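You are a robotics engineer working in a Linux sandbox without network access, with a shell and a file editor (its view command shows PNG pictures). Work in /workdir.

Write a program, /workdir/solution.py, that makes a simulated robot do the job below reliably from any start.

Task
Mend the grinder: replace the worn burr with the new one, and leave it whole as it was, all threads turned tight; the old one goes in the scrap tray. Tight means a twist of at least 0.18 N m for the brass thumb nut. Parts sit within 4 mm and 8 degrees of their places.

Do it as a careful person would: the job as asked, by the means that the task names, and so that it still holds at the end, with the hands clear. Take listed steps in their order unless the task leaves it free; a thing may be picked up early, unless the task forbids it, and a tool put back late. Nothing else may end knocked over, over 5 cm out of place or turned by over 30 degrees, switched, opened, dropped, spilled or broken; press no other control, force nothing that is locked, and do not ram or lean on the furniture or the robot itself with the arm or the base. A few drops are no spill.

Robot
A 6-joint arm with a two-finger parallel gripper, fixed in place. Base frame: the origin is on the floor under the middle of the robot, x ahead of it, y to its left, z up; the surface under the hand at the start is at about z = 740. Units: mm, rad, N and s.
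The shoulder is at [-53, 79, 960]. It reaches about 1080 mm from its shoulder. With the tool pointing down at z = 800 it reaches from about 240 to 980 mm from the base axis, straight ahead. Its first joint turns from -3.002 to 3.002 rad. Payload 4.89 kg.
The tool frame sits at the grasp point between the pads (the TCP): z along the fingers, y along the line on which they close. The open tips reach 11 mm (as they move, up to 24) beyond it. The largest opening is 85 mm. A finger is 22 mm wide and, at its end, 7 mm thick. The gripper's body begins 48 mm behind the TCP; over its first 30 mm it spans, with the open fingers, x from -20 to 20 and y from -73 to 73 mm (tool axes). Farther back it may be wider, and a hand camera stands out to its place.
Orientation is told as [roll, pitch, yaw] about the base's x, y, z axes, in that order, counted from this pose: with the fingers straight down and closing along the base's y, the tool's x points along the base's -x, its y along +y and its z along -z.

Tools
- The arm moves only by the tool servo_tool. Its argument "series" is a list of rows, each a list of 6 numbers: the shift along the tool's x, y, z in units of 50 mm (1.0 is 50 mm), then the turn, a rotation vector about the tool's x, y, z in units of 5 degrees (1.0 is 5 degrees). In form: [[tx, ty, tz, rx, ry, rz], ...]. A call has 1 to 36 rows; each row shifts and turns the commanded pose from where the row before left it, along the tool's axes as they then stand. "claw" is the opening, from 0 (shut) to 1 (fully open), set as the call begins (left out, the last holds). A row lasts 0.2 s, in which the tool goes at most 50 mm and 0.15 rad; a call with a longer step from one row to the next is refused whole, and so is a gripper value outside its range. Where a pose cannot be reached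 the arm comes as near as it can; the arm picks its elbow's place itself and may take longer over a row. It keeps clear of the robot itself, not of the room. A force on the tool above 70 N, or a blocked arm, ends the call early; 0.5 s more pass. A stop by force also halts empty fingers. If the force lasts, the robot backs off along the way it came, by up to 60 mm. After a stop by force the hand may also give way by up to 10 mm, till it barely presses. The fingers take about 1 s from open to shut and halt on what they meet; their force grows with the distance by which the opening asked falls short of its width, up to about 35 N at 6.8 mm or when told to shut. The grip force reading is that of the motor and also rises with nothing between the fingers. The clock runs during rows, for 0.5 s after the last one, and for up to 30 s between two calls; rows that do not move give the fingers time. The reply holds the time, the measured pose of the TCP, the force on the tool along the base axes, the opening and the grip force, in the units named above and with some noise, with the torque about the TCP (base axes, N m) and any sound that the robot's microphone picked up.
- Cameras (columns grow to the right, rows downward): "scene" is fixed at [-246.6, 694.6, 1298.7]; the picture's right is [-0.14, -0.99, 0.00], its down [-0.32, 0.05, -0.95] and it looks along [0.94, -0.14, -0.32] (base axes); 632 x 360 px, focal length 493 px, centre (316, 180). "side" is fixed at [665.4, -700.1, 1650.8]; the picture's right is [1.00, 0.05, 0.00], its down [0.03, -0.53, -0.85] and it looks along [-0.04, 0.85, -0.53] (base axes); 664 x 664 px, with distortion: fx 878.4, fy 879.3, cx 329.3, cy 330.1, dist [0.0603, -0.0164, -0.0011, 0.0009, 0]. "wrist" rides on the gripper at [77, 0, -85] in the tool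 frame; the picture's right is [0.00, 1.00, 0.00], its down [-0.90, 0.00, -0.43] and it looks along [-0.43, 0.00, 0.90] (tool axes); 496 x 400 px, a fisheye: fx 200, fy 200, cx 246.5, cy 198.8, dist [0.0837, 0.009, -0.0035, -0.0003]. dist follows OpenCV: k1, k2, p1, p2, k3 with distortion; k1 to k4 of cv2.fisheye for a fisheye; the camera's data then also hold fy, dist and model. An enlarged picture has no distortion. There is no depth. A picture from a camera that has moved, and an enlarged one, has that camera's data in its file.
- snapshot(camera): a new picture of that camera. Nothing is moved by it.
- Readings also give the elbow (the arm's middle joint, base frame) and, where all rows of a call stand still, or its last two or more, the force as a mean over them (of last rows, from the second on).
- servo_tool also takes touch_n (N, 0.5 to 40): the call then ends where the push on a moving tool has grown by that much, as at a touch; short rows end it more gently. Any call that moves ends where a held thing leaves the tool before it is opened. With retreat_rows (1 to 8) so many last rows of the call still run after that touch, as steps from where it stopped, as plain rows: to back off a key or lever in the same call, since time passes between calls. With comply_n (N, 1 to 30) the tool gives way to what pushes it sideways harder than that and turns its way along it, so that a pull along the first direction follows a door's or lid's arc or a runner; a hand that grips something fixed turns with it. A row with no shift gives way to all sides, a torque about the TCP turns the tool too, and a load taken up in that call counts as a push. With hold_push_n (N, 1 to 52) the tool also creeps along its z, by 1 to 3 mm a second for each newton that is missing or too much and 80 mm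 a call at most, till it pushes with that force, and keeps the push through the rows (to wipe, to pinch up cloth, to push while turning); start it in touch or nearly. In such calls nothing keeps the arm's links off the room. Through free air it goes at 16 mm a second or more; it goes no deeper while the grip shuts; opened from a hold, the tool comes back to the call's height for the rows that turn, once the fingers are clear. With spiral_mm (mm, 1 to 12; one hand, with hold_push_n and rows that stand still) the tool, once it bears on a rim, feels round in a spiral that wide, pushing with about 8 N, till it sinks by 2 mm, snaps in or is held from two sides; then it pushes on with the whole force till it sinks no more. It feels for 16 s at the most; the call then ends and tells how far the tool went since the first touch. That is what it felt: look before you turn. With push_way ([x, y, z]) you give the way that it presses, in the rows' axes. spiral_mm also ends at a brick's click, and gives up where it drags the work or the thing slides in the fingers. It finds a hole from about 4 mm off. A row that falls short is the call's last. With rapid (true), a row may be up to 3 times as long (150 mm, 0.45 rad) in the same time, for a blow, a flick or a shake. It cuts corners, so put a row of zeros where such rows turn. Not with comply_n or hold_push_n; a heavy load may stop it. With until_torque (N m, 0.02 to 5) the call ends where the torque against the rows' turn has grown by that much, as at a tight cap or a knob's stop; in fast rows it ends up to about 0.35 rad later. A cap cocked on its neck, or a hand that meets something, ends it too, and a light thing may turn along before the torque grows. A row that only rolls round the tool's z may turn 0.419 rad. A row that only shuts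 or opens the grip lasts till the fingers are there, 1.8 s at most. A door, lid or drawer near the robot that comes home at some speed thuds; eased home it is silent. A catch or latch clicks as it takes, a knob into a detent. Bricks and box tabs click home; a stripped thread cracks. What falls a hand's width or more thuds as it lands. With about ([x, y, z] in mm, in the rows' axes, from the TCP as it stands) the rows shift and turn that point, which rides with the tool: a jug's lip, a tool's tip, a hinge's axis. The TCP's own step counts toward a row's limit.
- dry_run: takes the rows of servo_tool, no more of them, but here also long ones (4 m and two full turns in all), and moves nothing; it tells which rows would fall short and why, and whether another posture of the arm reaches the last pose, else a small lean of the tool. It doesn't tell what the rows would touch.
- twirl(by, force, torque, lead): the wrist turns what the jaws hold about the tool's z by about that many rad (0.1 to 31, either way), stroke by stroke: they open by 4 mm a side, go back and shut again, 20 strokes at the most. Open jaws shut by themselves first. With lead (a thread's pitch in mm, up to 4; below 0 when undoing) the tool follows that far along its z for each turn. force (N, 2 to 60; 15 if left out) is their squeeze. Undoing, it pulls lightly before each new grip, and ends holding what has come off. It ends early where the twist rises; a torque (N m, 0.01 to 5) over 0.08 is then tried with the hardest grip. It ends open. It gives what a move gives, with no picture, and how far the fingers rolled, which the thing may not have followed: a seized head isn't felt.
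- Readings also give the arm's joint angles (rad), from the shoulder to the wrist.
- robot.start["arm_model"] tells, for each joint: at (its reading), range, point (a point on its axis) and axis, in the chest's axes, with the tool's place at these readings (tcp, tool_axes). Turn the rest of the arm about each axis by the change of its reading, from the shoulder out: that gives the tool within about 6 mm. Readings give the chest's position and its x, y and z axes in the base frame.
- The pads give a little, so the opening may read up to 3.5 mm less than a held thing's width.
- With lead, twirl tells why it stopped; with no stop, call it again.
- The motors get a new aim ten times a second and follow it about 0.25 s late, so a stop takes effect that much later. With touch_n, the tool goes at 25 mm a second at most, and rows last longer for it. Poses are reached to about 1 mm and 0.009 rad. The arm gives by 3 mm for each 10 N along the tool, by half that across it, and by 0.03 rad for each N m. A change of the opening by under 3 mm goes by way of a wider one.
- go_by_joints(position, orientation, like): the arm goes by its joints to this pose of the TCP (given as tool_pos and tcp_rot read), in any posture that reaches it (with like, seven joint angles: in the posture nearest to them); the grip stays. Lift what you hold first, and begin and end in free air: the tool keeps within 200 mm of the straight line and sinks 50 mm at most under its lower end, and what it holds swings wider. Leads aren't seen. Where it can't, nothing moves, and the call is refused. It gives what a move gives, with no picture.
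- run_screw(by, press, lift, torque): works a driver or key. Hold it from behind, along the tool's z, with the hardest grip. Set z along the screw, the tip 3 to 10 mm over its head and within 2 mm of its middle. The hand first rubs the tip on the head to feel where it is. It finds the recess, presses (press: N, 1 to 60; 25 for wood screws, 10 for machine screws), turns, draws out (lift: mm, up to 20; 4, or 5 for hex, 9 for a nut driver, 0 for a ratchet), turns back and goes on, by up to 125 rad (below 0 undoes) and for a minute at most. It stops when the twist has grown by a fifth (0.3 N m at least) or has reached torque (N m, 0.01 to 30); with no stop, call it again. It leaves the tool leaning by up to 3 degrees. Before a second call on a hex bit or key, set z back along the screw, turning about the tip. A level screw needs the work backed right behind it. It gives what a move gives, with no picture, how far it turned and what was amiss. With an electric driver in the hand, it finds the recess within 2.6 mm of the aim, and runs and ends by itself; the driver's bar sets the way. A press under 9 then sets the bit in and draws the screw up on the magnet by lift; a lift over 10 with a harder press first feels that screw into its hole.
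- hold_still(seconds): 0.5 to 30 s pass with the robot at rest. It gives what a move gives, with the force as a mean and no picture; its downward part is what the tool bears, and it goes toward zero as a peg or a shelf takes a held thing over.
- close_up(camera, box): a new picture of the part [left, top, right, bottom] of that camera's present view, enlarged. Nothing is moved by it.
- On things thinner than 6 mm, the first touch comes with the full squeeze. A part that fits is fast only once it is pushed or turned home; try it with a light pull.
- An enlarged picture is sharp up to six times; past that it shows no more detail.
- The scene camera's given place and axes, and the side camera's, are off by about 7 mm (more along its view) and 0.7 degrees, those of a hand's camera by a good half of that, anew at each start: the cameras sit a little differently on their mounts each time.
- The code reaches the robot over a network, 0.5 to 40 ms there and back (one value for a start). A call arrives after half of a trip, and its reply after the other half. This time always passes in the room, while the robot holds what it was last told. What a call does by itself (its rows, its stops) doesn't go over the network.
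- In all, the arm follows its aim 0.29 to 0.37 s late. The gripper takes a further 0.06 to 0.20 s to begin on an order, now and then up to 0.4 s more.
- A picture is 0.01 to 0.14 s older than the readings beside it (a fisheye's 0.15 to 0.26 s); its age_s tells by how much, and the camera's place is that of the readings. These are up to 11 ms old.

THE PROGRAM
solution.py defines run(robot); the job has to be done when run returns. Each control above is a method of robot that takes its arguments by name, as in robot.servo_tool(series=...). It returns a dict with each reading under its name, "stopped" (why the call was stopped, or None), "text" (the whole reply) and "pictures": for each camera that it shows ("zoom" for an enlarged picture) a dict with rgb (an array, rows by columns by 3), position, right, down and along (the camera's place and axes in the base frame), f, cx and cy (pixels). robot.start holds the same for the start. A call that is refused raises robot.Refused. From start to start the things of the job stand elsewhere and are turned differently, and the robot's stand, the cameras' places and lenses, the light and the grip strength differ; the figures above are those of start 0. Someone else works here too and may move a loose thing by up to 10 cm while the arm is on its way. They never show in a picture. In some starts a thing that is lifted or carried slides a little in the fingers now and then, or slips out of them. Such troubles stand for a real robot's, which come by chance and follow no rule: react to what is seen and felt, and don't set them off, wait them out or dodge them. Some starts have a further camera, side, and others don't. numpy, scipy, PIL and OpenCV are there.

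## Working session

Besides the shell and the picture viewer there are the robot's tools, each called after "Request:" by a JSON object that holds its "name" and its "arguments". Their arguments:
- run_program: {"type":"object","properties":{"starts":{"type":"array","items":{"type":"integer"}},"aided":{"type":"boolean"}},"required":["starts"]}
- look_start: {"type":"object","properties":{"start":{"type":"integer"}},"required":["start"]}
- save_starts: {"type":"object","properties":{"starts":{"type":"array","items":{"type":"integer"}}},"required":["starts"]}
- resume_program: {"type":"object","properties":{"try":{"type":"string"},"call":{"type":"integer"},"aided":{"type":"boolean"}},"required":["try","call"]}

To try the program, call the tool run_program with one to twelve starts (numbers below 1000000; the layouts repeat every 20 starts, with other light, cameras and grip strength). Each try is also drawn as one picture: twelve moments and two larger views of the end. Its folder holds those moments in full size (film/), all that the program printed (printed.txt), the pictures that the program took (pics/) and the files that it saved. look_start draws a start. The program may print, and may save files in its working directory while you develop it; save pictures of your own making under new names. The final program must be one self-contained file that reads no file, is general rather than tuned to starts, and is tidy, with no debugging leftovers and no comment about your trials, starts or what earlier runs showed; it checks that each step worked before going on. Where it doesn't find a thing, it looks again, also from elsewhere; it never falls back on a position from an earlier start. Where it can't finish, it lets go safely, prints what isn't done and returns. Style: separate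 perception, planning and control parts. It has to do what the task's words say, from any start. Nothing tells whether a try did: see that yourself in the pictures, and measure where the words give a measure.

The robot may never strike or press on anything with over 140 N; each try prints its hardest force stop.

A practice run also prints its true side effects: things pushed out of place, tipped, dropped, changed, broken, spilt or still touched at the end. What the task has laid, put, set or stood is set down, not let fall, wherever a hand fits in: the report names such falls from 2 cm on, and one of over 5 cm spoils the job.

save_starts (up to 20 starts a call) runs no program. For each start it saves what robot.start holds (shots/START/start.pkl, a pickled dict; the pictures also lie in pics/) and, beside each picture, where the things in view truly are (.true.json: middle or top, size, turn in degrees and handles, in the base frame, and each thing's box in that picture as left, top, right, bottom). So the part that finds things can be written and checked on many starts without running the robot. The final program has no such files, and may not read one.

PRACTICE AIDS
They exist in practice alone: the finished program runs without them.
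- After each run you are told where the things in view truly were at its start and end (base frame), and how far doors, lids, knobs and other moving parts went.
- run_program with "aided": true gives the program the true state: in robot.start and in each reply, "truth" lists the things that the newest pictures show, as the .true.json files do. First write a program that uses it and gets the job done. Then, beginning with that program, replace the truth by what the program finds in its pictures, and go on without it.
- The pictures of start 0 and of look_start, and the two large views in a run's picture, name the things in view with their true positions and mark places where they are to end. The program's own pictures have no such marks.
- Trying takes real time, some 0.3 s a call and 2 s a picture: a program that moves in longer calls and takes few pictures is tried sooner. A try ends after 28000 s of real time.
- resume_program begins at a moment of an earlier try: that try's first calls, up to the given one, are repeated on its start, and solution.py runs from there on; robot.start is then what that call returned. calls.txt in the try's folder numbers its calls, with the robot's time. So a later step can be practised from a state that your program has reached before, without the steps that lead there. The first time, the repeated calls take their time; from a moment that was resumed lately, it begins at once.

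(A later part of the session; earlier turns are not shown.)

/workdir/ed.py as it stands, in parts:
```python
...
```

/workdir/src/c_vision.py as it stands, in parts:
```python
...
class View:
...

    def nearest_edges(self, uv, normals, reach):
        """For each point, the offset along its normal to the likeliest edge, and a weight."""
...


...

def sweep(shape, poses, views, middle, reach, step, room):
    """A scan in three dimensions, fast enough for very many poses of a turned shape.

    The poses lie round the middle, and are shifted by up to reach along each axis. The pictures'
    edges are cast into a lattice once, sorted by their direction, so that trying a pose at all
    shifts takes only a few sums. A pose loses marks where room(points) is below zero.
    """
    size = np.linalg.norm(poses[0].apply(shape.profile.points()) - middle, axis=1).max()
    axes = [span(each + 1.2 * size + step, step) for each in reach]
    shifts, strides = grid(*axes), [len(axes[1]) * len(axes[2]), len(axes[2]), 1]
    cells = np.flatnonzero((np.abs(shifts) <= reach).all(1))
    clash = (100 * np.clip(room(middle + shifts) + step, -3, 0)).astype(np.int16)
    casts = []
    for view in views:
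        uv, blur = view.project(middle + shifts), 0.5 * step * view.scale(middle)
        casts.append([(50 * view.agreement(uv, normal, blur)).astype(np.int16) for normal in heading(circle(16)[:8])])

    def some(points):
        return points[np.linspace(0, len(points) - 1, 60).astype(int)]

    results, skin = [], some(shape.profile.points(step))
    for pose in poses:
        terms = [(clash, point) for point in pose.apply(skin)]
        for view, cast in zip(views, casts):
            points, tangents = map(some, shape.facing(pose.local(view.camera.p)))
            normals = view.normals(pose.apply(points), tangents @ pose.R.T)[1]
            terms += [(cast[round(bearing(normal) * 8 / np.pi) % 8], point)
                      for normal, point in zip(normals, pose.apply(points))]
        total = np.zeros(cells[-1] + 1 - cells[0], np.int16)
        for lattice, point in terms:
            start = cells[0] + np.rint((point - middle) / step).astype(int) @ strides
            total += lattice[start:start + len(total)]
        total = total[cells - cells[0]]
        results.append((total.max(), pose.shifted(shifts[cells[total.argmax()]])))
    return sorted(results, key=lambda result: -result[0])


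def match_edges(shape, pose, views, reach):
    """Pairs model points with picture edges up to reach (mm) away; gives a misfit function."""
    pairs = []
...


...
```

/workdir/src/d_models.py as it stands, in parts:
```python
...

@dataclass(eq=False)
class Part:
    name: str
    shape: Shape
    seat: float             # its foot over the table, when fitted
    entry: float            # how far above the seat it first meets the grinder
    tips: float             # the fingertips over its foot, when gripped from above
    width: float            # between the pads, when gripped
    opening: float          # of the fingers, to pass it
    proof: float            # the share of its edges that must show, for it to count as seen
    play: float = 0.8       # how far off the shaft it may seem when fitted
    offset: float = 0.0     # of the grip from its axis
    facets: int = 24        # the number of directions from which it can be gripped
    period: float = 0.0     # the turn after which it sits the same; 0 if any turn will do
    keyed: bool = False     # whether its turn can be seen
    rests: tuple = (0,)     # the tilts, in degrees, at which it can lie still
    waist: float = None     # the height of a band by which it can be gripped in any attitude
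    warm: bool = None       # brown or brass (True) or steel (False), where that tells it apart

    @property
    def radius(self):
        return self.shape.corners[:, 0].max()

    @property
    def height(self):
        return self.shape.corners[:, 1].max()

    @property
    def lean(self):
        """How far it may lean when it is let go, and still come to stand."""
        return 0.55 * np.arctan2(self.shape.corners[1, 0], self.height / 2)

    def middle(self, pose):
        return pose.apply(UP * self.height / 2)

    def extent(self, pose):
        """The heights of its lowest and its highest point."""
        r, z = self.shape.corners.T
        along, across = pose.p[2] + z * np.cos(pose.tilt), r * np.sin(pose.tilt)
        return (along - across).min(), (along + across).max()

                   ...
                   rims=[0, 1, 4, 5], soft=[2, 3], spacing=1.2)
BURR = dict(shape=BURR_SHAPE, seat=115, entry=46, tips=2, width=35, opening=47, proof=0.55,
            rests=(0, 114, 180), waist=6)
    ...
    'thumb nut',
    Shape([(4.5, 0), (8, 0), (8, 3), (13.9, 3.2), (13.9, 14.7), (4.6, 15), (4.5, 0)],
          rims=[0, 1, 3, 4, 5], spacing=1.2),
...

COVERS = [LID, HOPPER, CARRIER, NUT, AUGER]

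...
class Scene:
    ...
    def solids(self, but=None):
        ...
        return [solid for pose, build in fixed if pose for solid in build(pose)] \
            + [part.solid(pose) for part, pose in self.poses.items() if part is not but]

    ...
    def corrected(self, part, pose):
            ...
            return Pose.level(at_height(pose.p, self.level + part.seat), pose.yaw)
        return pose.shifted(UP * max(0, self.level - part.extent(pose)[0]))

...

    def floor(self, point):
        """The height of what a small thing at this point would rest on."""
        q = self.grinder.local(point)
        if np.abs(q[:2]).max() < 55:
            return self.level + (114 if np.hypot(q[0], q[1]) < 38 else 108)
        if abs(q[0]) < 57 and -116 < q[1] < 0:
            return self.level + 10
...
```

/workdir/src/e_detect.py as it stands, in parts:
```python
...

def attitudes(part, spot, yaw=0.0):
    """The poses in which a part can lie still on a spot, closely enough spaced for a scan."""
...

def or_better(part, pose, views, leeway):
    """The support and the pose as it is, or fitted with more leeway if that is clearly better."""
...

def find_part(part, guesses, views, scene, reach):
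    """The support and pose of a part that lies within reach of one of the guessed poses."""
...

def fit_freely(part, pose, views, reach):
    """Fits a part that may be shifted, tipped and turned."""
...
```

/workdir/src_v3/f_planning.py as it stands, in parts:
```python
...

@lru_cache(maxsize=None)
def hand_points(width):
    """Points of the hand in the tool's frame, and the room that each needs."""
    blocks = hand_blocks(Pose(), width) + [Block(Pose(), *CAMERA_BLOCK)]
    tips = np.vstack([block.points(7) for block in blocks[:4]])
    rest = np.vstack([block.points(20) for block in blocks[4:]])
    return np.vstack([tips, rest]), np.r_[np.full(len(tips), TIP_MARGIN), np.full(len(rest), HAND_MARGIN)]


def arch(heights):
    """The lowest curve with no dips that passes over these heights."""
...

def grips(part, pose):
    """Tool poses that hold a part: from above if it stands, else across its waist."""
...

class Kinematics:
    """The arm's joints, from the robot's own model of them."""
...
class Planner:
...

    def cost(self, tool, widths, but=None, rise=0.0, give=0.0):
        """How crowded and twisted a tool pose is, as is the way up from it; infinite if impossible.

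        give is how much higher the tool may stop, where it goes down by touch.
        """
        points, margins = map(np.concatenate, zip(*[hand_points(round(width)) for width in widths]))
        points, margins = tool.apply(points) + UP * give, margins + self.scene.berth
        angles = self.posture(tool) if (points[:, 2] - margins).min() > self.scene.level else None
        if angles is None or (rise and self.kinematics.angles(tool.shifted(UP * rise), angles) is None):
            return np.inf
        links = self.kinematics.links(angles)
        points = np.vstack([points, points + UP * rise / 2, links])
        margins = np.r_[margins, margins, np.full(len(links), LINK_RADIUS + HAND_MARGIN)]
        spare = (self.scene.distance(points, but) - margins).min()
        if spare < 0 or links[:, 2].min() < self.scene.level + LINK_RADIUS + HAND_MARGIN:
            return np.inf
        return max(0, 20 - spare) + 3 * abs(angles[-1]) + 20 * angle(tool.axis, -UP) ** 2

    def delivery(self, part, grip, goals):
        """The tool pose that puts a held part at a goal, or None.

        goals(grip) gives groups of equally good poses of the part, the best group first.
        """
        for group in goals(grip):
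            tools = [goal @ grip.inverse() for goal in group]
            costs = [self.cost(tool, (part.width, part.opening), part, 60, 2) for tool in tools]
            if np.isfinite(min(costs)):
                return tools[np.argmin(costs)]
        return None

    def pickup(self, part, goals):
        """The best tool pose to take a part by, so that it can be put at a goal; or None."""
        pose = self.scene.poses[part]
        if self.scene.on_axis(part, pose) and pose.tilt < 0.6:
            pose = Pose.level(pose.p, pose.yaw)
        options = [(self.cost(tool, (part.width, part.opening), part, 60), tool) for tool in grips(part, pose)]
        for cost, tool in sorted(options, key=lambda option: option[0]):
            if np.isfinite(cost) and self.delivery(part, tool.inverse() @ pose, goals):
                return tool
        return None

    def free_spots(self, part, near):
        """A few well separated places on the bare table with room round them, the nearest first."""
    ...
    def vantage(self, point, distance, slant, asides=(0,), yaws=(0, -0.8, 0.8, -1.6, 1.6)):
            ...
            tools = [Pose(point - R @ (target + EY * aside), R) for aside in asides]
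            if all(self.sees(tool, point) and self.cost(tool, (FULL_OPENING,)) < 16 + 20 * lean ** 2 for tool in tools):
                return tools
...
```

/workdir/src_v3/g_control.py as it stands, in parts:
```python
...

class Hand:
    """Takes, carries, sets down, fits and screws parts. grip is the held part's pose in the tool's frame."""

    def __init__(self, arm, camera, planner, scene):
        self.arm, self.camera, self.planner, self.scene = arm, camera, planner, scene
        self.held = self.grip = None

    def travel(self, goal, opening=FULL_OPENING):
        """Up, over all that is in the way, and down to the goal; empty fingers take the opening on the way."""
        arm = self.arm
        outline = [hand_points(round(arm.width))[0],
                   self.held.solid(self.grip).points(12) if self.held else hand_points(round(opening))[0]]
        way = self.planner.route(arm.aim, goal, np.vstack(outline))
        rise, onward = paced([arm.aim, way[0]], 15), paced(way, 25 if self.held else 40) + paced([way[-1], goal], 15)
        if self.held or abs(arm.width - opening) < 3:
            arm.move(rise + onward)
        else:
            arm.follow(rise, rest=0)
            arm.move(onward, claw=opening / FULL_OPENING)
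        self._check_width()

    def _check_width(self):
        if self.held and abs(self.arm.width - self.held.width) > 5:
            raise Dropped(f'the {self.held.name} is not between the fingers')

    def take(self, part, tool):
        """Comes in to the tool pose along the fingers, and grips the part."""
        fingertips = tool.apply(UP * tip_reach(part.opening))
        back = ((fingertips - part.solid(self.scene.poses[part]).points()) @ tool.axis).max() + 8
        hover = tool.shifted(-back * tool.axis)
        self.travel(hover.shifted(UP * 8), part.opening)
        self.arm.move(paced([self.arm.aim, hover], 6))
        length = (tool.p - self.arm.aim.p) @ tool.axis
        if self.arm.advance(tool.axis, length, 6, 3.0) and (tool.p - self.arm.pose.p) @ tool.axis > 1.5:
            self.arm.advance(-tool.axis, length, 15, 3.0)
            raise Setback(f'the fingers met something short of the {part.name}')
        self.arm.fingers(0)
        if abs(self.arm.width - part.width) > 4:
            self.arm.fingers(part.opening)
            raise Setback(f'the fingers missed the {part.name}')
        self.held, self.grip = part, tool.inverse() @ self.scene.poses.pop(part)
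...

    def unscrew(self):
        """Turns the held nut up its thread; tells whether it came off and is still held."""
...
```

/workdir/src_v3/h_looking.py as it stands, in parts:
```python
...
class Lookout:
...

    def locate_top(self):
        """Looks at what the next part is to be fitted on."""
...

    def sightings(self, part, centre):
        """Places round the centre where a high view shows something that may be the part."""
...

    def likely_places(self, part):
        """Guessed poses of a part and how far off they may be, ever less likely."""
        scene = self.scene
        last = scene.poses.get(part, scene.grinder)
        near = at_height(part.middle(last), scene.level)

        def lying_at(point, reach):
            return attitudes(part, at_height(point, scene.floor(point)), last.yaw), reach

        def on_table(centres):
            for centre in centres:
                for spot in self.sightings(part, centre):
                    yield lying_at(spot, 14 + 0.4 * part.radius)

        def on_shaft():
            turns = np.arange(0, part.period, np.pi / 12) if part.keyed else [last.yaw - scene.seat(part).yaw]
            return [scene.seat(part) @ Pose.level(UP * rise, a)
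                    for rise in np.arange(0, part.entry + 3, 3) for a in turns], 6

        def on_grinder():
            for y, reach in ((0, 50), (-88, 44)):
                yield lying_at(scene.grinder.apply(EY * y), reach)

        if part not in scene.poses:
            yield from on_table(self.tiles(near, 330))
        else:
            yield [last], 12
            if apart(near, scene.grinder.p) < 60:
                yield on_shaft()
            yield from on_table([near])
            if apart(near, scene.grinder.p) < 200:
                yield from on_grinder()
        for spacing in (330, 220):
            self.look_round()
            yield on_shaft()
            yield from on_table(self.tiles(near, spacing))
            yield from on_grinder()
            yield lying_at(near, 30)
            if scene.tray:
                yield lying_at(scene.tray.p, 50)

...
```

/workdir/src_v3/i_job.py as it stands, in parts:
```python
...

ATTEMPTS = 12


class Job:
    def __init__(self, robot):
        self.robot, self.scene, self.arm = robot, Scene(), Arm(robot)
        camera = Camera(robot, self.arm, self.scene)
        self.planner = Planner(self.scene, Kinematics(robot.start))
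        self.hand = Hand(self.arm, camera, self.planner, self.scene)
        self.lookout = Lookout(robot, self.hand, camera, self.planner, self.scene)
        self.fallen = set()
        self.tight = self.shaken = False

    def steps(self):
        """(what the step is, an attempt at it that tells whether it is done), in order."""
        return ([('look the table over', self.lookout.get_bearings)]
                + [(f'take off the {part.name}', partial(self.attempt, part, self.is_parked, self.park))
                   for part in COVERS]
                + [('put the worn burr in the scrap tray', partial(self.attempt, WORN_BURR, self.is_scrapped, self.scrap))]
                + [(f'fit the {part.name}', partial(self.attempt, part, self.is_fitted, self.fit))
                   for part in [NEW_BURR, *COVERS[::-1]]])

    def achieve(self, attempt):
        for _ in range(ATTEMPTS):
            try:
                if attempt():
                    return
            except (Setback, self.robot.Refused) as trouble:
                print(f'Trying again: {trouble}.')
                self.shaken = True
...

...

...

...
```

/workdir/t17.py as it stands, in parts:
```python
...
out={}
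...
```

```bash
cd /workdir && python3 - <<'E'
from ed import *
sub('d_models.py','(8, 3), (13.9, 3.2), (13.9, 14.7), (4.6, 15)','(8, 4), (13.9, 4.1), (13.9, 14.8), (4.6, 15)')
E
cat > t19.py <<'E'
from samp import *
ref=pickle.load(open('ref.pkl','rb'))
def tens(view,blur,wide=None):
    tone=np.log(view.rgb.astype(np.float32)+20); t=cv2.GaussianBlur(tone,(0,0),blur)
    if wide: t=t-cv2.GaussianBlur(tone,(0,0),blur*wide)
    gy,gx=np.gradient(t,axis=(0,1)); xx,yy,xy=(gx*gx).mean(2),(gy*gy).mean(2),(gx*gy).mean(2)
    return np.dstack([xx+yy,xx-yy,2*xy])
def maps(view,blur,var):
    blur=max(1,blur); A=circle(16)[:8]
    if var=='base': T,fl=view.tensor(blur)
    if var=='c.1': T,fl=tens(view,blur),(0.04/blur)**2
    if var=='c.2': T,fl=tens(view,blur),(0.08/blur)**2
    if var=='loc':
        T,fl=view.tensor(blur); fl=fl+cv2.GaussianBlur(T[...,0],(0,0),2.5*blur)+(0.01/blur)**2
    if var.startswith('pool'):
        b=max(1,blur/3); T=tens(view,b); T=cv2.GaussianBlur(T,(0,0),blur); fl=max(4*np.percentile(T[...,0],25),(float(var[4:])/b)**2)
    return [(T[...,1]*np.cos(2*a)+T[...,2]*np.sin(2*a))/(T[...,0]+fl) for a in A]
VARS=['base','c.1','loc','pool0.004','pool0.015']
def test(part,S,views,middle,reach,R):
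    shape=part.shape; step=max(2.0,part.radius/11)
    poses=[Pose(middle-a*part.height/2,swing(UP,a)) for a in sphere(200)]
    size=np.hypot(part.radius,part.height/2)
    axes=[span(e+1.2*size+step,step) for e in reach]
    shifts,strides=grid(*axes),[len(axes[1])*len(axes[2]),len(axes[2]),1]
    cells=np.flatnonzero((np.abs(shifts)<=reach).all(1))
    clash=(100*np.clip(S.room(middle+shifts,part)+step,-3,0)).astype(np.int16)
    lat=np.zeros((len(views)*8+1,len(shifts),len(VARS)),np.int16); lat[-1]=clash[:,None]
    for i,v in enumerate(views):
        uv=v.project(middle+shifts); sh=v.shows(uv)
        for j,var in enumerate(VARS):
            for k,m in enumerate(maps(v,0.5*step*v.scale(middle),var)): lat[i*8+k,:,j]=50*v.sample(m,uv)*sh
    some=lambda p:p[np.linspace(0,len(p)-1,60).astype(int)]
    skin=some(shape.profile.points(step)); res=[]
    for pose in poses:
        L=[np.full(60,-1)];P=[pose.apply(skin)]
        for i,v in enumerate(views):
            p,t=map(some,shape.facing(pose.local(v.camera.p))); n=v.normals(pose.apply(p),t@pose.R.T)[1]
            L.append(i*8+np.rint(np.arctan2(n[:,1],n[:,0])*8/np.pi).astype(int)%8);P.append(pose.apply(p))
        tot=np.zeros((cells[-1]+1-cells[0],len(VARS)),np.int16)
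        for l,s in zip(np.concatenate(L),cells[0]+np.rint((np.vstack(P)-middle)/step).astype(int)@strides): tot+=lat[l,s:s+len(tot)]
        tot=tot[cells-cells[0]]; b=tot.argmax(0)
        d=np.linalg.norm(middle+shifts[cells[b]]-part.middle(R),axis=1); a=angle(pose.axis,R.axis)
        if part in(AUGER,NUT): a=min(a,np.pi-a)
        res.append((tot.max(0),(d<2.5*step)&(a<0.3),(d>4*step)|(a>0.6)))
    q,good,bad=map(np.array,zip(*res))
    return (q*good).max(0)/(q*bad).max(0)
allr=[]
for k,(run,part,S,far,near,c,t) in enumerate(samples('02[234]*')):
    if (run,part.name) not in ref or k%2!=int(sys.argv[1]): continue
    r=test(part,S,near,c+(5,-4,3),np.full(3,10+0.3*part.radius),Pose(*ref[run,part.name])); allr.append(r)
    if r.min()<1.15: print(run,part.name,t,r,flush=True)
print(VARS,np.mean(allr,0),np.min(allr,0))
E
(timeout 570 python3 t19.py 0 > /tmp/a.txt 2>&1 &) ; timeout 570 python3 t19.py 1 > /tmp/b.txt 2>&1; sleep 20; cat /tmp/a.txt /tmp/b.txt
```

```text
022_start11 ring carrier 43 [1.04 1.06 1.14 0.99 1.  ]
022_start14 ring carrier 156 [1.09 1.16 1.25 1.15 1.18]
022_start6 ring carrier 35 [1.08 1.12 1.23 1.02 1.04]
023_start11 thumb nut 180 [1.22 1.21 1.24 1.12 1.12]
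023_start6 auger 58 [1.13 1.12 1.09 1.18 1.18]
024_start100 thumb nut 90 [1.11 1.23 1.28 1.24 1.35]
024_start103 thumb nut 90 [1.13 1.16 1.17 1.21 1.22]
024_start104 thumb nut 90 [1.05 1.11 1.13 1.12 1.19]
['base', 'c.1', 'loc', 'pool0.004', 'pool0.015'] [1.27 1.3  1.35 1.26 1.29] [1.04 1.06 1.09 0.99 1.  ]
022_start0 ring carrier 172 [1.13 1.2  1.25 1.1  1.1 ]
022_start13 ring carrier 180 [1.12 1.17 1.26 1.06 1.07]
022_start4 ring carrier 50 [1.02 1.02 1.06 1.12 1.12]
022_start9 lid 0 [0.9  0.91 0.94 0.94 0.94]
023_start13 thumb nut 90 [0.81 0.93 0.98 1.03 1.12]
023_start14 thumb nut 180 [1.16 1.21 1.34 1.12 1.13]
023_start15 worn burr 123 [1.19 1.15 1.16 1.17 1.17]
023_start4 new burr 125 [1.04 1.07 1.16 1.21 1.22]
024_start102 auger 90 [1.08 1.08 1.1  1.29 1.4 ]
024_start103 ring carrier 141 [1.13 1.19 1.4  1.16 1.21]
024_start108 thumb nut 180 [1.13 1.15 1.19 1.1  1.11]
024_start111 auger 0 [1.2  1.2  1.26 1.11 1.11]
['base', 'c.1', 'loc', 'pool0.004', 'pool0.015'] [1.23 1.25 1.32 1.25 1.26] [0.81 0.91 0.94 0.94 0.94]
```

```bash
cd /workdir && python3 - <<'E'
s=open('t19.py').read()
s=s.replace("    return [(T[...,1]","""    if var.startswith('pl'):
        _,a,b,c,k=var.split('_'); a,b,c,k=map(float,(a,b,c,k))
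        T=cv2.GaussianBlur(view.tensor(blur*a)[0],(0,0),b*blur); fl=k*cv2.GaussianBlur(T[...,0],(0,0),2.5*blur)+(c/blur)**2
    return [(T[...,1]""")
s=s.replace("VARS=['base','c.1','loc','pool0.004','pool0.015']","VARS=['pl_0.33_0.7_0.02_1','pl_0.33_0.7_0.05_1','pl_0.5_0.6_0.04_1','pl_0.33_0.9_0.04_1','pl_0.5_0.6_0.04_3']")
open('t19.py','w').write(s)
E
(timeout 570 python3 t19.py 0 > /tmp/a.txt 2>&1 &) ; timeout 570 python3 t19.py 1 > /tmp/b.txt 2>&1; sleep 15; cat /tmp/a.txt /tmp/b.txt
```

```text
022_start11 ring carrier 43 [1.12 1.12 1.11 1.1  1.11]
['pl_0.33_0.7_0.02_1', 'pl_0.33_0.7_0.05_1', 'pl_0.5_0.6_0.04_1', 'pl_0.33_0.9_0.04_1', 'pl_0.5_0.6_0.04_3'] [1.41 1.41 1.4  1.37 1.4 ] [1.12 1.12 1.11 1.1  1.11]
022_start4 ring carrier 50 [1.09 1.09 1.09 1.1  1.1 ]
022_start9 lid 0 [1.02 1.02 1.01 0.99 1.  ]
023_start13 thumb nut 90 [1.26 1.26 1.14 1.26 1.14]
['pl_0.33_0.7_0.02_1', 'pl_0.33_0.7_0.05_1', 'pl_0.5_0.6_0.04_1', 'pl_0.33_0.9_0.04_1', 'pl_0.5_0.6_0.04_3'] [1.41 1.41 1.4  1.38 1.42] [1.02 1.02 1.01 0.99 1.  ]
```

```bash
cd /workdir && python3 - <<'E'
from ed import *
# ---- vision
sub('c_vision.py','''    def nearest_edges(self''','''    def sharp_edges(self, blur):
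        """Per pixel: the two directional parts of the sharp edges near it, weighed against all round it."""
        tensor = cv2.GaussianBlur(self.tensor(blur / 3)[0], (0, 0), 0.7 * blur)
        floor = cv2.GaussianBlur(tensor[..., 0], (0, 0), 2.5 * blur) + (0.03 / blur) ** 2
        return tensor[..., 1:] / (tensor[..., 0] + floor)[..., None]

    def nearest_edges(self''')
between('c_vision.py','def sweep(','def match_edges(','''def sweep(shape, poses, views, middle, reach, step, room):
    """A scan in three dimensions, fast enough for very many poses; returns them shifted, the best first.

    The poses lie round the middle, and are shifted by up to reach along each axis. The pictures'
    edges are cast into a lattice once, sorted by their direction, so that trying a pose at all
    shifts takes only a few sums. A pose loses marks where room(points) is below zero.
    """
    def some(points):
        return points[np.linspace(0, len(points) - 1, 60).astype(int)]

    skin = shape.profile.points(step)
    size = np.linalg.norm(poses[0].apply(np.vstack([skin, shape.points])) - middle, axis=1).max()
    axes = [span(each + size + 2 * step, step) for each in reach]
    shifts, strides = grid(*axes), [len(axes[1]) * len(axes[2]), len(axes[2]), 1]
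    cells = np.flatnonzero((np.abs(shifts) <= reach).all(1))
    clash = (60 * np.clip(room(middle + shifts) + step, -3, 0)).astype(np.int16)
    casts = []
    for view in views:
        uv = view.project(middle + shifts)
        edges = view.sample(view.sharp_edges(0.5 * step * view.scale(middle)), uv) * view.shows(uv)[:, None]
        casts.append([(60 * edges @ way[:2]).astype(np.int16) for way in heading(circle(8))])
    results = []
    for pose in poses:
        lattices, places = [clash] * 60, [some(skin)]
        for view, cast in zip(views, casts):
            points, tangents = map(some, shape.facing(pose.local(view.camera.p)))
            normals = view.normals(pose.apply(points), tangents @ pose.R.T)[1]
            lattices += [cast[round(bearing(normal) * 8 / np.pi) % 8] for normal in normals]
            places.append(points)
        starts = cells[0] + np.rint((pose.apply(np.vstack(places)) - middle) / step).astype(int) @ strides
        total = np.zeros(cells[-1] + 1 - cells[0], np.int16)
        for lattice, start in zip(lattices, starts):
            total += lattice[start:start + len(total)]
        marks = total[cells - cells[0]]
        results.append((marks.max(), pose.shifted(shifts[cells[marks.argmax()]])))
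    return [pose for _, pose in sorted(results, key=lambda result: -result[0])]


''')
# ---- models
between('d_models.py','@dataclass(eq=False)','    @property\n    def radius','''@dataclass(frozen=True)
class Hold:
    """A place by which a part can be gripped."""
    height: float           # over the part's foot
    width: float            # between the pads
    opening: float          # of the fingers, to pass it
    offset: float = 0.0     # from the part's axis
    endwise: bool = False   # whether the pads press along that axis


@dataclass(eq=False)
class Part:
    name: str
    shape: Shape
    seat: float             # its foot over the table, when fitted
    entry: float            # how far above the seat it first meets the grinder
    proof: float            # the share of its edges that must show, for it to count as seen
    top_hold: Hold          # where the fingertips are when it is gripped from above
    holds: tuple            # where the pads can grip it in other attitudes
    rests: tuple            # the tilts, in degrees, at which it can lie still
    play: float = 0.8       # how far off the shaft it may seem when fitted
    facets: int = 24        # the number of directions from which it can be gripped from above
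    period: float = 0.0     # the turn after which it sits the same; 0 if any turn will do
    keyed: bool = False     # whether its turn can be seen
    even: bool = False      # whether it is the same upside down
    warm: bool = None       # brown or brass (True) or steel (False), where that tells it apart

''')
between('d_models.py','BURR = dict(','COVERS = ','''BURR = dict(shape=BURR_SHAPE, seat=115, entry=46, proof=0.55, rests=(0, 114, 180), top_hold=Hold(2, 35, 47),
            holds=(Hold(4.5, 35.5, 43), Hold(12, 24, 32, endwise=True)))
WORN_BURR = Part('worn burr', warm=True, **BURR)
NEW_BURR = Part('new burr', warm=False, **BURR)
AUGER = Part(
    'auger',
    Shape([(4.4, 0), (11, 0), (11, 12), (4.4, 12), (4.4, 0)], rims=[0, 1, 2, 3],
          lobes={0: 0.25, 1: 0.6, 2: 0.6, 3: 0.25}, spacing=1.0),
    seat=139, entry=22, proof=0.55, rests=(0, 90), facets=6, period=np.pi / 3, keyed=True, even=True, warm=False,
    top_hold=Hold(2, 21.4, 38), holds=(Hold(6, 22, 30), Hold(6, 12, 20, endwise=True)))
NUT = Part(
    'thumb nut',
    Shape([(4.5, 0), (8, 0), (8, 4), (13.9, 4.1), (13.9, 14.8), (4.6, 15), (4.5, 0)],
          rims=[0, 1, 3, 4, 5], spacing=1.2),
    seat=151, entry=10, proof=0.55, rests=(0, 90, 180), play=0.0, warm=True,
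    top_hold=Hold(4, 27, 42), holds=(Hold(9.5, 27.5, 35), Hold(7.5, 15, 23, endwise=True)))
CARRIER = Part(
    'ring carrier',
    Shape([(16.5, 0), (36, 0), (36, 7), (45, 7), (45, 12), (28, 12), (28, 23), (22, 23), (22, 33.5),
           (20.5, 35), (16.5, 35), (16.5, 0)], rims=[4, 5, 6, 10], soft=[1, 3, 8, 9],
          lines=[rectangle(35, 50, -5, 5, 13), rectangle(-50, -35, -5, 5, 13)], spacing=2.0),
    seat=117, entry=49, proof=0.4, rests=(0, 136, 180), play=2.3, period=np.pi, keyed=True,
    top_hold=Hold(25, 44, 62), holds=(Hold(31, 44, 56), Hold(1.5, 72, 84)))
HOPPER = Part(
    'hopper',
    Shape([(22.3, 0), (26, 0), (26, 15), (50, 60), (50, 85), (47, 85), (47, 61), (20.7, 12.5),
           (22.3, 12), (22.3, 0)], rims=[0, 4, 5, 7], soft=[1, 3]),
    seat=140, entry=26, proof=0.4, rests=(0, 68, 180), play=2.6, period=2 * np.pi,
    top_hold=Hold(67, 4, 26, 48.2), holds=(Hold(75, 4, 26, 48.2), Hold(75, 4, 26, -48.2), Hold(7, 52, 66)))
LID = Part(
    'lid',
    Shape([(0, 0), (46, 0), (46, 7), (50.8, 7.7), (50.8, 9.9), (11, 11.5), (11.5, 26.5), (10, 28), (0, 28)],
          rims=[5], soft=[1, 3, 4, 6, 7]),
    seat=218, entry=7, proof=0.5, rests=(0, 156), play=3.3, period=2 * np.pi,
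    top_hold=Hold(13, 23, 45), holds=(Hold(22, 23, 40),))

''')
sub('d_models.py','''    @property
    def lean(self):''','''    @property
    def size(self):
        """How far it extends from its middle."""
        return np.hypot(self.radius, self.height / 2)

    @property
    def lean(self):''')
sub('d_models.py','if part is not but]','if part not in (but, self.missing)]')
sub('d_models.py','''        return pose.shifted(UP * max(0, self.level''','''        if pose.tilt < 0.09 and abs(pose.p[2] - self.level) < 2.5:
            return Pose.level(at_height(part.middle(pose), self.level), pose.yaw)
        return pose.shifted(UP * max(0, self.level''')
# ---- detection
between('e_detect.py','def attitudes(','def or_better(','')
between('e_detect.py','def find_part(','def fit_freely(','''def find_part(part, guess, views, scene):
    """The support and pose of a part that lies about as guessed."""
    step = 1.0 if part.radius < 30 else 2.0
    pose = scan(part.shape, [guess], views, square(12, step), step)[0][1]
    turns = [0.1 * UP] * bool(part.keyed or np.sin(pose.tilt) > 0.2)
    pose = refine(part.shape, pose, views, freedom([3 * EX, 3 * EY], turns), 1.5 * step)
    if not right_colour(part, pose, views, scene):
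        return 0.0, None
    turns = [0.05 * pose.R[:, 0], 0.05 * pose.R[:, 1]] + [0.1 * pose.axis] * part.keyed
    return or_better(part, pose, views, freedom(3 * np.eye(3), turns))


def find_anyhow(part, views, scene, middle, reach):
    """The support and pose of a part that lies in any attitude, within reach of the middle along each axis."""
    step = max(2.0, part.radius / 11)
    poses = [Pose(middle - axis * part.height / 2, swing(UP, axis))
             for axis in sphere(200) if axis[2] > 0 or not part.even]
    ranked, guesses = sweep(part.shape, poses, views, middle, reach, step, partial(scene.room, but=part)), []
    for pose in ranked:
        if len(guesses) < 8 and all(np.linalg.norm(pose.p - other.p) > 4 * step or angle(pose.axis, other.axis) > 0.35
                                    for other in guesses):
            guesses += [pose] if part.even else [pose, min(ranked, key=lambda other: other.axis @ pose.axis)]
    fits = [fit_freely(part, pose, views, 1.5 * step) for pose in guesses]
    fits = [(support(part.shape, pose, views), pose) for pose in fits
            if scene.room(part.solid(pose).points(5), part).min() > -2 - step and right_colour(part, pose, views, scene)]
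    return max(fits, key=lambda fit: fit[0], default=(0.0, None))


''')
# ---- planning
between('f_planning.py','@lru_cache(maxsize=None)\ndef hand_points','def arch(','''@lru_cache(maxsize=None)
def hand_points(width):
    """Points of the hand in the tool's frame, and the room that each needs."""
    blocks = hand_blocks(Pose(), width) + [Block(Pose(), *CAMERA_BLOCK)]
    tips = np.vstack([block.points(4) for block in blocks[:2]] + [block.points(8) for block in blocks[2:4]])
    rest = np.vstack([block.points(20) for block in blocks[4:]])
    return np.vstack([tips, rest]), np.r_[np.full(len(tips), TIP_MARGIN), np.full(len(rest), HAND_MARGIN)]


''')
between('f_planning.py','def grips(part, pose):','class Kinematics','''@dataclass
class Grip:
    """How a part sits in the hand."""
    part: Part
    hold: Hold
    pose: Pose              # of the part, in the tool's frame
    drawback: float = 0.0   # how much less safe it is than a deep grip in the middle of the pads

    @property
    def widths(self):
        return self.hold.width, self.hold.opening

    def tool(self, pose):
        """Where the tool is when the part is at that pose."""
        return pose @ self.pose.inverse()


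def grip_by(part, hold, spin, lean=0.0, aside=0.0, depth=0.0):
    """The grip that leans about the line of closing, with the hold that far aside and behind the fingertips."""
    R = turn(spin * (EX if hold.endwise else UP)) @ turn(EY * lean) @ TOOL_DOWN
    tool = Pose(UP * hold.height + R @ (aside, -hold.offset, depth - tip_reach(hold.width)), R)
    return Grip(part, hold, tool.inverse(), 0.5 * abs(aside) - depth)


def top_grips(part):
    return [grip_by(part, part.top_hold, spin) for spin in circle(part.facets)]


@lru_cache(maxsize=None)
def approaches(part, hold):
    """The (lean, aside, depth) by which the hand gets at a hold without meeting the rest of the part."""
    def clear(way):
        solid = part.solid(grip_by(part, hold, np.pi / 2, *way).pose)
        coming = np.vstack([hand_points(hold.opening)[0] - UP * back for back in (0, 10, 25)])
        return solid.distance(coming).min() > 1 and solid.distance(hand_points(hold.width)[0]).min() > -1.5
    return list(filter(clear, product(circle(36), (0, -6, 6), (-4, 1) if hold.endwise else (4, 8))))


def other_grips(part, pose):
    """Grips for a part in any attitude, among them those with the fingers level with one another."""
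    return [grip_by(part, hold, spin, *way) for hold in part.holds for way in approaches(part, hold)
            for spin in ((-np.pi / 2, np.pi / 2) if hold.endwise else bearing(UP @ pose.R) + circle(12))]


def seat_goals(scene, part):
    """The goals (see Planner.delivery) that fit a part to the grinder, turned as it was."""
    turns = circle(round(2 * np.pi / part.period) if part.period else 24)
    return lambda grip: [[scene.seat(part) @ Pose.level((0, 0, 0), a) for a in turns]]


def rest_goals(part, spots, tilt):
    """The goals (see Planner.delivery) that leave a part on one of the spots, lying at that tilt.

    A part that lies on its side is not left with its top turned away from the robot.
    """
    level = np.sin(tilt) < 0.1

    def goals(grip):
        held = [Pose(R=turn(EY * pitch) @ TOOL_DOWN @ grip.pose.R) for pitch in PITCHES]
        held = [pose for pose in held if abs(pose.tilt - tilt) < (part.lean if level else np.radians(12))]
        for pose in sorted(held, key=lambda pose: round(abs(pose.tilt - tilt), 1) + 0.01 * grip.tool(pose).axis[2])[:7]:
            steep = grip.tool(pose).axis[2] > -0.9
            for spot, gap in product(spots, (0, 4, 8) if steep else (0,)):
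                group = [part.resting(turn(UP * way) @ pose.R, spot + UP * gap) for way in circle(12)]
                yield [goal for goal in group if level or goal.axis @ unit(spot * FLAT) < 0.2]
    return goals


''')
between('f_planning.py','    def cost(self','    def free_spots(','''    def cost(self, tool, widths, but=None, rise=0.0, give=0.0):
        """How crowded and twisted a tool pose is, as are the ways up and back from it; infinite if impossible.

        give is how much higher the tool may stop, where it goes down by touch.
        """
        scene = self.scene
        points, margins = map(np.concatenate, zip(*map(hand_points, widths)))
        points, margins = tool.apply(points) + UP * give, margins + scene.berth
        spare = 20.0 if (points[:, 2] - margins).min() > scene.level else -1
        for away in (0, rise / 2 * UP, -rise / 4 * tool.axis) if rise else (0,):
            if spare >= 0:
                spare = min(spare, (scene.distance(points + away, but) - margins).min())
        angles = self.posture(tool) if spare >= 0 else None
        if angles is None or (rise and self.kinematics.angles(tool.shifted(UP * rise), angles) is None):
            return np.inf
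        spare = min(spare, scene.room(self.kinematics.links(angles), but).min() - LINK_RADIUS - HAND_MARGIN)
        if spare < 0:
            return np.inf
        return 20 - spare + 6 / (1 + spare) + 3 * abs(angles[-1]) + 20 * angle(tool.axis, -UP) ** 2

    def delivery(self, grip, goals):
        """The tool pose that puts a held part at a goal, or None.

        goals(grip) gives groups of equally good poses of the part, the best group first.
        """
        for group in goals(grip):
            tools = [grip.tool(goal) for goal in group]
            costs = [self.cost(tool, grip.widths, grip.part, 60, 2) for tool in tools]
            if np.isfinite(min(costs)):
                return tools[np.argmin(costs)]
        return None

    def pickup(self, part, grips, choices):
        """The best grip for the first of these goals that the part can be brought to: (tool, hold, goals) or None."""
        pose = self.scene.poses[part]
        if self.scene.on_axis(part, pose) and pose.tilt < 0.12:
            pose = Pose.level(pose.p, pose.yaw)
        options = [(self.cost(grip.tool(pose), grip.widths, part, 60) + grip.drawback, grip)
                   for grip in grips if grip.tool(pose).axis[2] < -0.45]
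        options = sorted((option for option in options if np.isfinite(option[0])), key=lambda option: option[0])
        for goals, (_, grip) in product(choices, options):
            if self.delivery(grip, goals):
                return grip.tool(pose), grip.hold, goals
        return None

''')
sub('f_planning.py','< 16 + 20 * lean ** 2','< 16.3 + 20 * lean ** 2')
E
grep -n "self.held\|self.grip\|part.opening\|part.width" src/g_control.py | wc -l
```

```text
23
```

```bash
cd /workdir && python3 - <<'E'
from ed import *
sub('f_planning.py','< 16.3 + 20 * lean ** 2','< 16 + 20 * lean ** 2')
sub('f_planning.py','''        spare = 20.0 if (points[:, 2] - margins).min() > scene.level else -1
        for away in (0, rise / 2 * UP, -rise / 4 * tool.axis) if rise else (0,):
            if spare >= 0:
                spare = min(spare, (scene.distance(points + away, but) - margins).min())
        angles = self.posture(tool) if spare >= 0 else None
''','''        spare, over_table = 20.0, (points[:, 2] - margins).min() - scene.level
        for away in (0, rise / 2 * UP, -rise / 4 * tool.axis) if rise else (0,):
            spare = min(spare, (scene.distance(points + away, but) - margins).min()) if over_table > 0 else -1
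            if spare < 0:
                return np.inf
        angles = self.posture(tool)
''')
sub('f_planning.py','''        return 20 - spare + 6 / (1 + spare) + 3 * abs''','''        return 20 - spare + 6 / (1 + min(spare, over_table)) + 3 * abs''')
between('g_control.py','class Hand:','    def unscrew(','''class Hand:
    """Takes, carries, sets down, fits and screws parts."""

    def __init__(self, arm, camera, planner, scene):
        self.arm, self.camera, self.planner, self.scene = arm, camera, planner, scene
        self.grip = None

    @property
    def held(self):
        return self.grip and self.grip.part

    def held_pose(self):
        return self.arm.pose @ self.grip.pose

    def travel(self, goal, opening=FULL_OPENING):
        """Up, over all that is in the way, and down to the goal; empty fingers take the opening on the way."""
        arm = self.arm
        outline = [hand_points(round(arm.width))[0],
                   self.held.solid(self.grip.pose).points(12) if self.held else hand_points(opening)[0]]
        way = self.planner.route(arm.aim, goal, np.vstack(outline))
        rise, onward = paced([arm.aim, way[0]], 15), paced(way, 25 if self.held else 40) + paced([way[-1], goal], 15)
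        if self.held or abs(arm.width - opening) < 3:
            arm.move(rise + onward)
        else:
            arm.follow(rise, rest=0)
            arm.move(onward, claw=opening / FULL_OPENING)
        self._check_width()

    def _check_width(self):
        if self.held and abs(self.arm.width - self.grip.hold.width) > 6:
            raise Dropped(f'the {self.held.name} is not between the fingers')

    def take(self, part, tool, hold):
        """Comes in to the tool pose along the fingers, and grips the part."""
        fingertips = tool.apply(UP * tip_reach(hold.opening))
        back = ((fingertips - part.solid(self.scene.poses[part]).points()) @ tool.axis).max() + 8
        hover = tool.shifted(-back * tool.axis)
        self.travel(hover.shifted(UP * 8), hold.opening)
        self.arm.move(paced([self.arm.aim, hover], 6))
        length = (tool.p - self.arm.aim.p) @ tool.axis
        if self.arm.advance(tool.axis, length, 6, 3.0) and (tool.p - self.arm.pose.p) @ tool.axis > 1.5:
            self.arm.advance(-tool.axis, length, 15, 3.0)
            raise Setback(f'the fingers met something short of the {part.name}')
        self.arm.fingers(0)
        if abs(self.arm.width - hold.width) > 4:
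            self.arm.fingers(hold.opening)
            raise Setback(f'the fingers missed the {part.name}')
        self.grip = Grip(part, hold, tool.inverse() @ self.scene.poses.pop(part))

    def lift(self):
        """Draws the held part off the grinder or the table; tells whether it came free."""
        part, pose, start = self.held, self.held_pose(), self.arm.aim.p[2]
        rise = self.scene.seat(part).p[2] + part.entry - pose.p[2] if self.scene.on_axis(part, pose) else 0
        if self.arm.probe(start + max(rise, 0) + 8, 8, 4.0):
            self.arm.probe(start, 15)
            return False
        self._check_width()
        return True

    def release(self):
        """Opens the fingers, and notes where the part is likely to lie."""
        part, pose, opening, scene = self.held, self.held_pose(), self.grip.hold.opening, self.scene
        if scene.on_table(part, pose):
            pose = part.settled(pose, scene.floor(part.middle(pose)))
        scene.poses[part], self.grip = scene.corrected(part, pose), None
        self.arm.fingers(opening)

    def _delivery(self, goals):
        tool = self.planner.delivery(self.grip, goals)
        if tool is None:
            raise Setback(f'there is no clear way to put the {self.held.name} down')
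        return tool

    def bring(self, goals, entry=0.0):
        """Carries the held part to just over where it will touch; returns the tool's height at the goal."""
        part = self.held
        self.travel(self._delivery(goals).shifted(UP * (entry + 16)))
        pose = self.held_pose()
        view = self.camera.zoom(part.middle(pose), 1.25 * part.radius + 10)
        quality, pose = find_in_hand(part, pose, view)
        if quality > 0.75 * part.proof:
            self.grip.pose = view.tool.inverse() @ pose
        tool = self._delivery(goals)
        hover = tool.shifted(UP * (entry + 5))
        if apart(hover.p, self.arm.aim.p) > 6 or np.linalg.norm(turn_between(hover.R, self.arm.aim.R)) > 0.1:
            self.travel(hover.shifted(UP * 11))
        self.arm.move(paced([self.arm.aim, hover], 6))
        return tool.p[2]

    def set_down(self, goals):
        height = self.bring(goals)
        for touch in (3, 6):
            self.arm.probe(height - 12, touch, 1.5)
            if self.arm.pose.p[2] < height + 4:
                return self.release()
        raise Setback(f'something is under the {self.held.name}')

    def insert(self, goals):
        """Lowers the held part onto its seat, feeling for the way where it catches."""
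        part = self.held
        for _ in range(2):
            height = self.bring(goals, part.entry)
            for catch in range(4):
                if catch:
                    self.arm.feel_for_hole()
                if not self.arm.probe(height - 7, 5):
                    raise Setback(f'there is no seat under the {part.name}')
                if self.arm.pose.p[2] < height + 2.5:
                    return self.release()
            self.lift()
        raise Setback(f'the {part.name} does not go down to its seat')

''')
between('d_models.py','    def floor(self','\n\n# ====' if '# ====' in open('src/d_models.py').read().split('def floor')[1] else None,'''    def floor(self, point):
        """The height of the table, or of the tray's floor, under a point."""
        return self.level + TRAY_FLOOR * self.in_tray(point)


''')
between('h_looking.py','    def locate_top(self):','    def sightings(','''    def locate_shaft(self):
        scene = self.scene
        for _ in range(3):
            views = self.views(scene.grinder.apply(UP * 125), 70, 190)
            quality, pose = find_fixture(GRINDER_TOP, views, scene.grinder.p, square(12, 1.5), 1.5, [scene.grinder.yaw])
            if quality > 0.4:
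                if apart(pose.p, scene.grinder.p) > 0.8:
                    scene.move_grinder(pose)
                return
            self.look_round()
        raise Setback('the shaft is not to be seen')

''')
between('h_looking.py','    def likely_places(',None,'''    def likely_places(self, part):
        """Where the middle of a missing part may be, ever less likely, and how far from there along each axis."""
        scene, close = self.scene, 14 + 0.4 * part.radius
        near = part.middle(scene.poses[part]) if part in scene.poses else scene.grinder.p

        def between(point, reach, low, high):
            return at_height(point, scene.level + (low + high) / 2), np.array([reach, reach, (high - low) / 2])

        def on_table(point, reach):
            return between(point, reach, 0, part.size + 16)

        def sighted(centres):
            return (on_table(spot, close) for centre in centres for spot in self.sightings(part, centre))

        def on_grinder():
            return between(scene.grinder.p, 62, 108, part.seat + part.entry + part.height + 4)

        def beside_grinder():
            return [on_table(scene.grinder.apply(side), 62) for side in 95 * np.array([-EY, EX, -EX, EY])]

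        if part not in scene.poses:
            yield from sighted(self.tiles(near, 330))
        elif apart(near, scene.grinder.p) < 130:
            yield on_grinder() if near[2] > scene.level + 100 else on_table(near, close)
            yield from sighted([scene.grinder.p])
            yield beside_grinder()[0]
        else:
            if near[2] < scene.level + 70:
                yield on_table(near, close)
            yield from sighted([at_height(near, scene.level)])
        for spacing in (330, 220):
            self.look_round()
            yield from sighted(self.tiles(near, spacing))
            yield on_grinder()
            if scene.tray:
                yield on_table(scene.tray.p, 62)
            yield from beside_grinder()
            yield on_table(near, 62)

    def inspect(self, part, middle, reach):
        """The pose of a part that lies in any attitude within reach of the middle; or None."""
        radius = 1.15 * reach[0] + part.radius
        views = self.orbit(middle, radius, 160 + 0.7 * radius)
        if len(views) < 2:
            return None
        quality, pose = find_anyhow(part, views, self.scene, middle, reach)
        if reach[0] > 50 and quality > 0.8 * part.proof:
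            return self.inspect(part, part.middle(pose), np.full(3, 6 + 0.2 * part.radius))
        return pose if quality > part.proof else None

    def confirm(self, part):
        """The pose of a part that lies about where it is believed to; or None."""
        guess = self.scene.poses[part]
        with suppress(Setback):
            views = self.views(part.middle(guess), 1.25 * part.radius + 12, 140 + 0.3 * part.radius + part.height / 2)
            quality, pose = find_part(part, guess, views, self.scene)
            return pose if quality > part.proof else None

    def search(self, part):
        self.scene.missing = part
        for middle, reach in self.likely_places(part):
            pose = self.inspect(part, middle, reach)
            if pose:
                self.scene.missing = None
                return pose
        raise Stuck(f'the {part.name} is not to be seen')

    def locate(self, part):
        """Finds a part from close by, wherever it has got to, and returns its pose."""
        scene = self.scene
        expected = part in scene.poses and part is not scene.missing
        pose = (self.confirm(part) if expected else None) or self.search(part)
        if scene.seated(part, pose) and apart(pose.p, scene.grinder.p) > part.play:
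            scene.move_grinder(Pose(at_height(pose.p, scene.level), scene.grinder.R))
        scene.poses[part] = scene.corrected(part, pose)
        return scene.poses[part]


''')
between('i_job.py','ATTEMPTS = 12','    def withdraw(','''ATTEMPTS = 12
STACK = [NEW_BURR, *COVERS[::-1]]


class Job:
    def __init__(self, robot):
        self.robot, self.scene, self.arm = robot, Scene(), Arm(robot)
        camera = Camera(robot, self.arm, self.scene)
        self.planner = Planner(self.scene, Kinematics(robot.start))
        self.hand = Hand(self.arm, camera, self.planner, self.scene)
        self.lookout = Lookout(robot, self.hand, camera, self.planner, self.scene)
        self.fallen = set()
        self.tight = self.shaken = False

    def steps(self):
        """(what the step is, an attempt at it that tells whether it is done), in order."""
        return [('look the table over', self.lookout.get_bearings),
                *[(f'take off the {part.name}', self.step(part, self.is_parked, self.park)) for part in COVERS],
                ('put the worn burr in the scrap tray', self.step(WORN_BURR, self.is_scrapped, self.scrap)),
                *[(f'fit the {part.name}', self.step(part, self.is_fitted, self.fit)) for part in STACK]]

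    def step(self, part, done, act):
        """An attempt that looks at the part, and acts on it unless the look shows that the step is done."""
        def attempt():
            pose = self.lookout.locate(part)
            if done(part, pose):
                return True
            act(part, pose)
            return False
        return attempt

    def achieve(self, attempt):
        for _ in range(ATTEMPTS):
            try:
                if attempt():
                    return
            except (Setback, self.robot.Refused) as trouble:
                print(f'Trying again: {trouble}.')
                self.shaken = True
                self.let_go(trouble)
        raise Stuck(f'{ATTEMPTS} attempts have failed')

    def take(self, part, tool, hold):
        """Grips the part and lifts it; tells whether it came free."""
        self.hand.take(part, tool, hold)
        self.fallen.discard(part)
        return self.hand.lift()

    def pick(self, part, pose, choices):
        """Takes the part, by any grip, for the first of these goals that it can be brought to; returns those."""
        plan = (self.planner.pickup(part, top_grips(part), choices[:1])
                or self.planner.pickup(part, other_grips(part, pose), choices))
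        if plan is None:
            raise Setback(f'there is no clear way to take the {part.name}')
        tool, hold, goals = plan
        self.tight &= part is not NUT
        if self.take(part, tool, hold) or (part is NUT and self.scene.on_axis(part, pose) and self.hand.unscrew()):
            return goals
        self.hand.release()
        return None

    def park(self, part, pose):
        """Stands the part on the free table, or failing that, lays it there so that it is easier to take."""
        if part.keyed and self.scene.seated(part, pose):
            self.scene.turns.setdefault(part, wrap(pose.yaw - self.scene.grinder.yaw, part.period))
        spots = self.planner.free_spots(part, pose.p)
        goals = self.pick(part, pose, [rest_goals(part, spots, tilt) for tilt in np.radians(part.rests)])
        if goals:
            self.hand.set_down(goals)

    def is_parked(self, part, pose):
        return self.scene.on_table(part, pose) and pose.tilt < 0.1 and not self.scene.in_tray(pose.p)

    def scrap(self, part, pose):
        if self.scene.tray is None:
            self.lookout.locate_tray()
        tilts = sorted(np.radians(part.rests), key=lambda tilt: abs(tilt - pose.tilt))
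        goals = self.pick(part, pose, [rest_goals(part, self.planner.tray_spots, tilt) for tilt in tilts])
        if goals:
            self.lookout.locate_tray()
            self.hand.set_down(goals)

    def is_scrapped(self, part, pose):
        if not self.scene.on_table(part, pose):
            return False
        self.lookout.locate_tray()
        if not self.scene.in_tray(part.middle(pose)) or part in self.fallen:
            return False
        self.lookout.locate_shaft()
        return True

    def fit(self, part, pose):
        if self.shaken and self.scene.on_table(part, pose):
            return self.check_under(part)
        goals = seat_goals(self.scene, part)
        plan = self.planner.pickup(part, top_grips(part), [goals])
        if plan is None:
            return self.park(part, pose)
        if self.take(part, *plan[:2]):
            self.tight &= part is not NUT
            return self.hand.start_thread(goals) if part is NUT else self.hand.insert(goals)
        if part is NUT and self.scene.on_axis(part, pose):
            self.tight = self.hand.tighten()
        self.hand.release()

    def check_under(self, part):
        """Makes sure, after a setback, that what the part is to be fitted on is still in place."""
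        self.shaken = False
        if part is STACK[0]:
            self.lookout.locate_shaft()
        else:
            self.achieve(self.step(STACK[STACK.index(part) - 1], self.is_fitted, self.fit))

    def is_fitted(self, part, pose):
        return (self.scene.seated(part, pose) and not self.scene.twisted(part, pose)
                and part not in self.fallen and (part is not NUT or self.tight))

    def let_go(self, trouble):
        """Frees the hand after a setback, without letting anything fall."""
        hand, part = self.hand, self.hand.held
        if part is None:
            return
        if not isinstance(trouble, Dropped):
            try:
                if hand.lift():
                    pose = hand.held_pose()
                    spots = self.planner.free_spots(part, pose.p)
                    return hand.set_down(rest_goals(part, spots, part.nearest_rest(pose)))
            except Dropped as loss:
                trouble = loss
            except (Setback, self.robot.Refused):
                self.arm.probe(self.scene.level, 4)
        hand.release()
        if isinstance(trouble, Dropped):
            self.fallen.add(part)
            self.scene.missing = part

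''')
E
sed -n '/def free_spots/,/def vantage/p' src/f_planning.py | head -5; tail -12 src/d_models.py
```

```text
    def free_spots(self, part, near):
        """A few well separated places on the bare table with room round them, the nearest first."""
        scene = self.scene
        cells = scene.table.cells(4)
        room = np.min([self.scene.distance(cells + UP * z, part) for z in (5, 45)], axis=0)

    def on_table(self, part, pose):
        return part.extent(pose)[0] < self.level + 15

    def in_tray(self, point):
        return self.tray is not None and (np.abs(self.tray.local(point))[:2] < (58, 43)).all()

    def floor(self, point):
        """The height of the table, or of the tray's floor, under a point."""
        return self.level + TRAY_FLOOR * self.in_tray(point)
```

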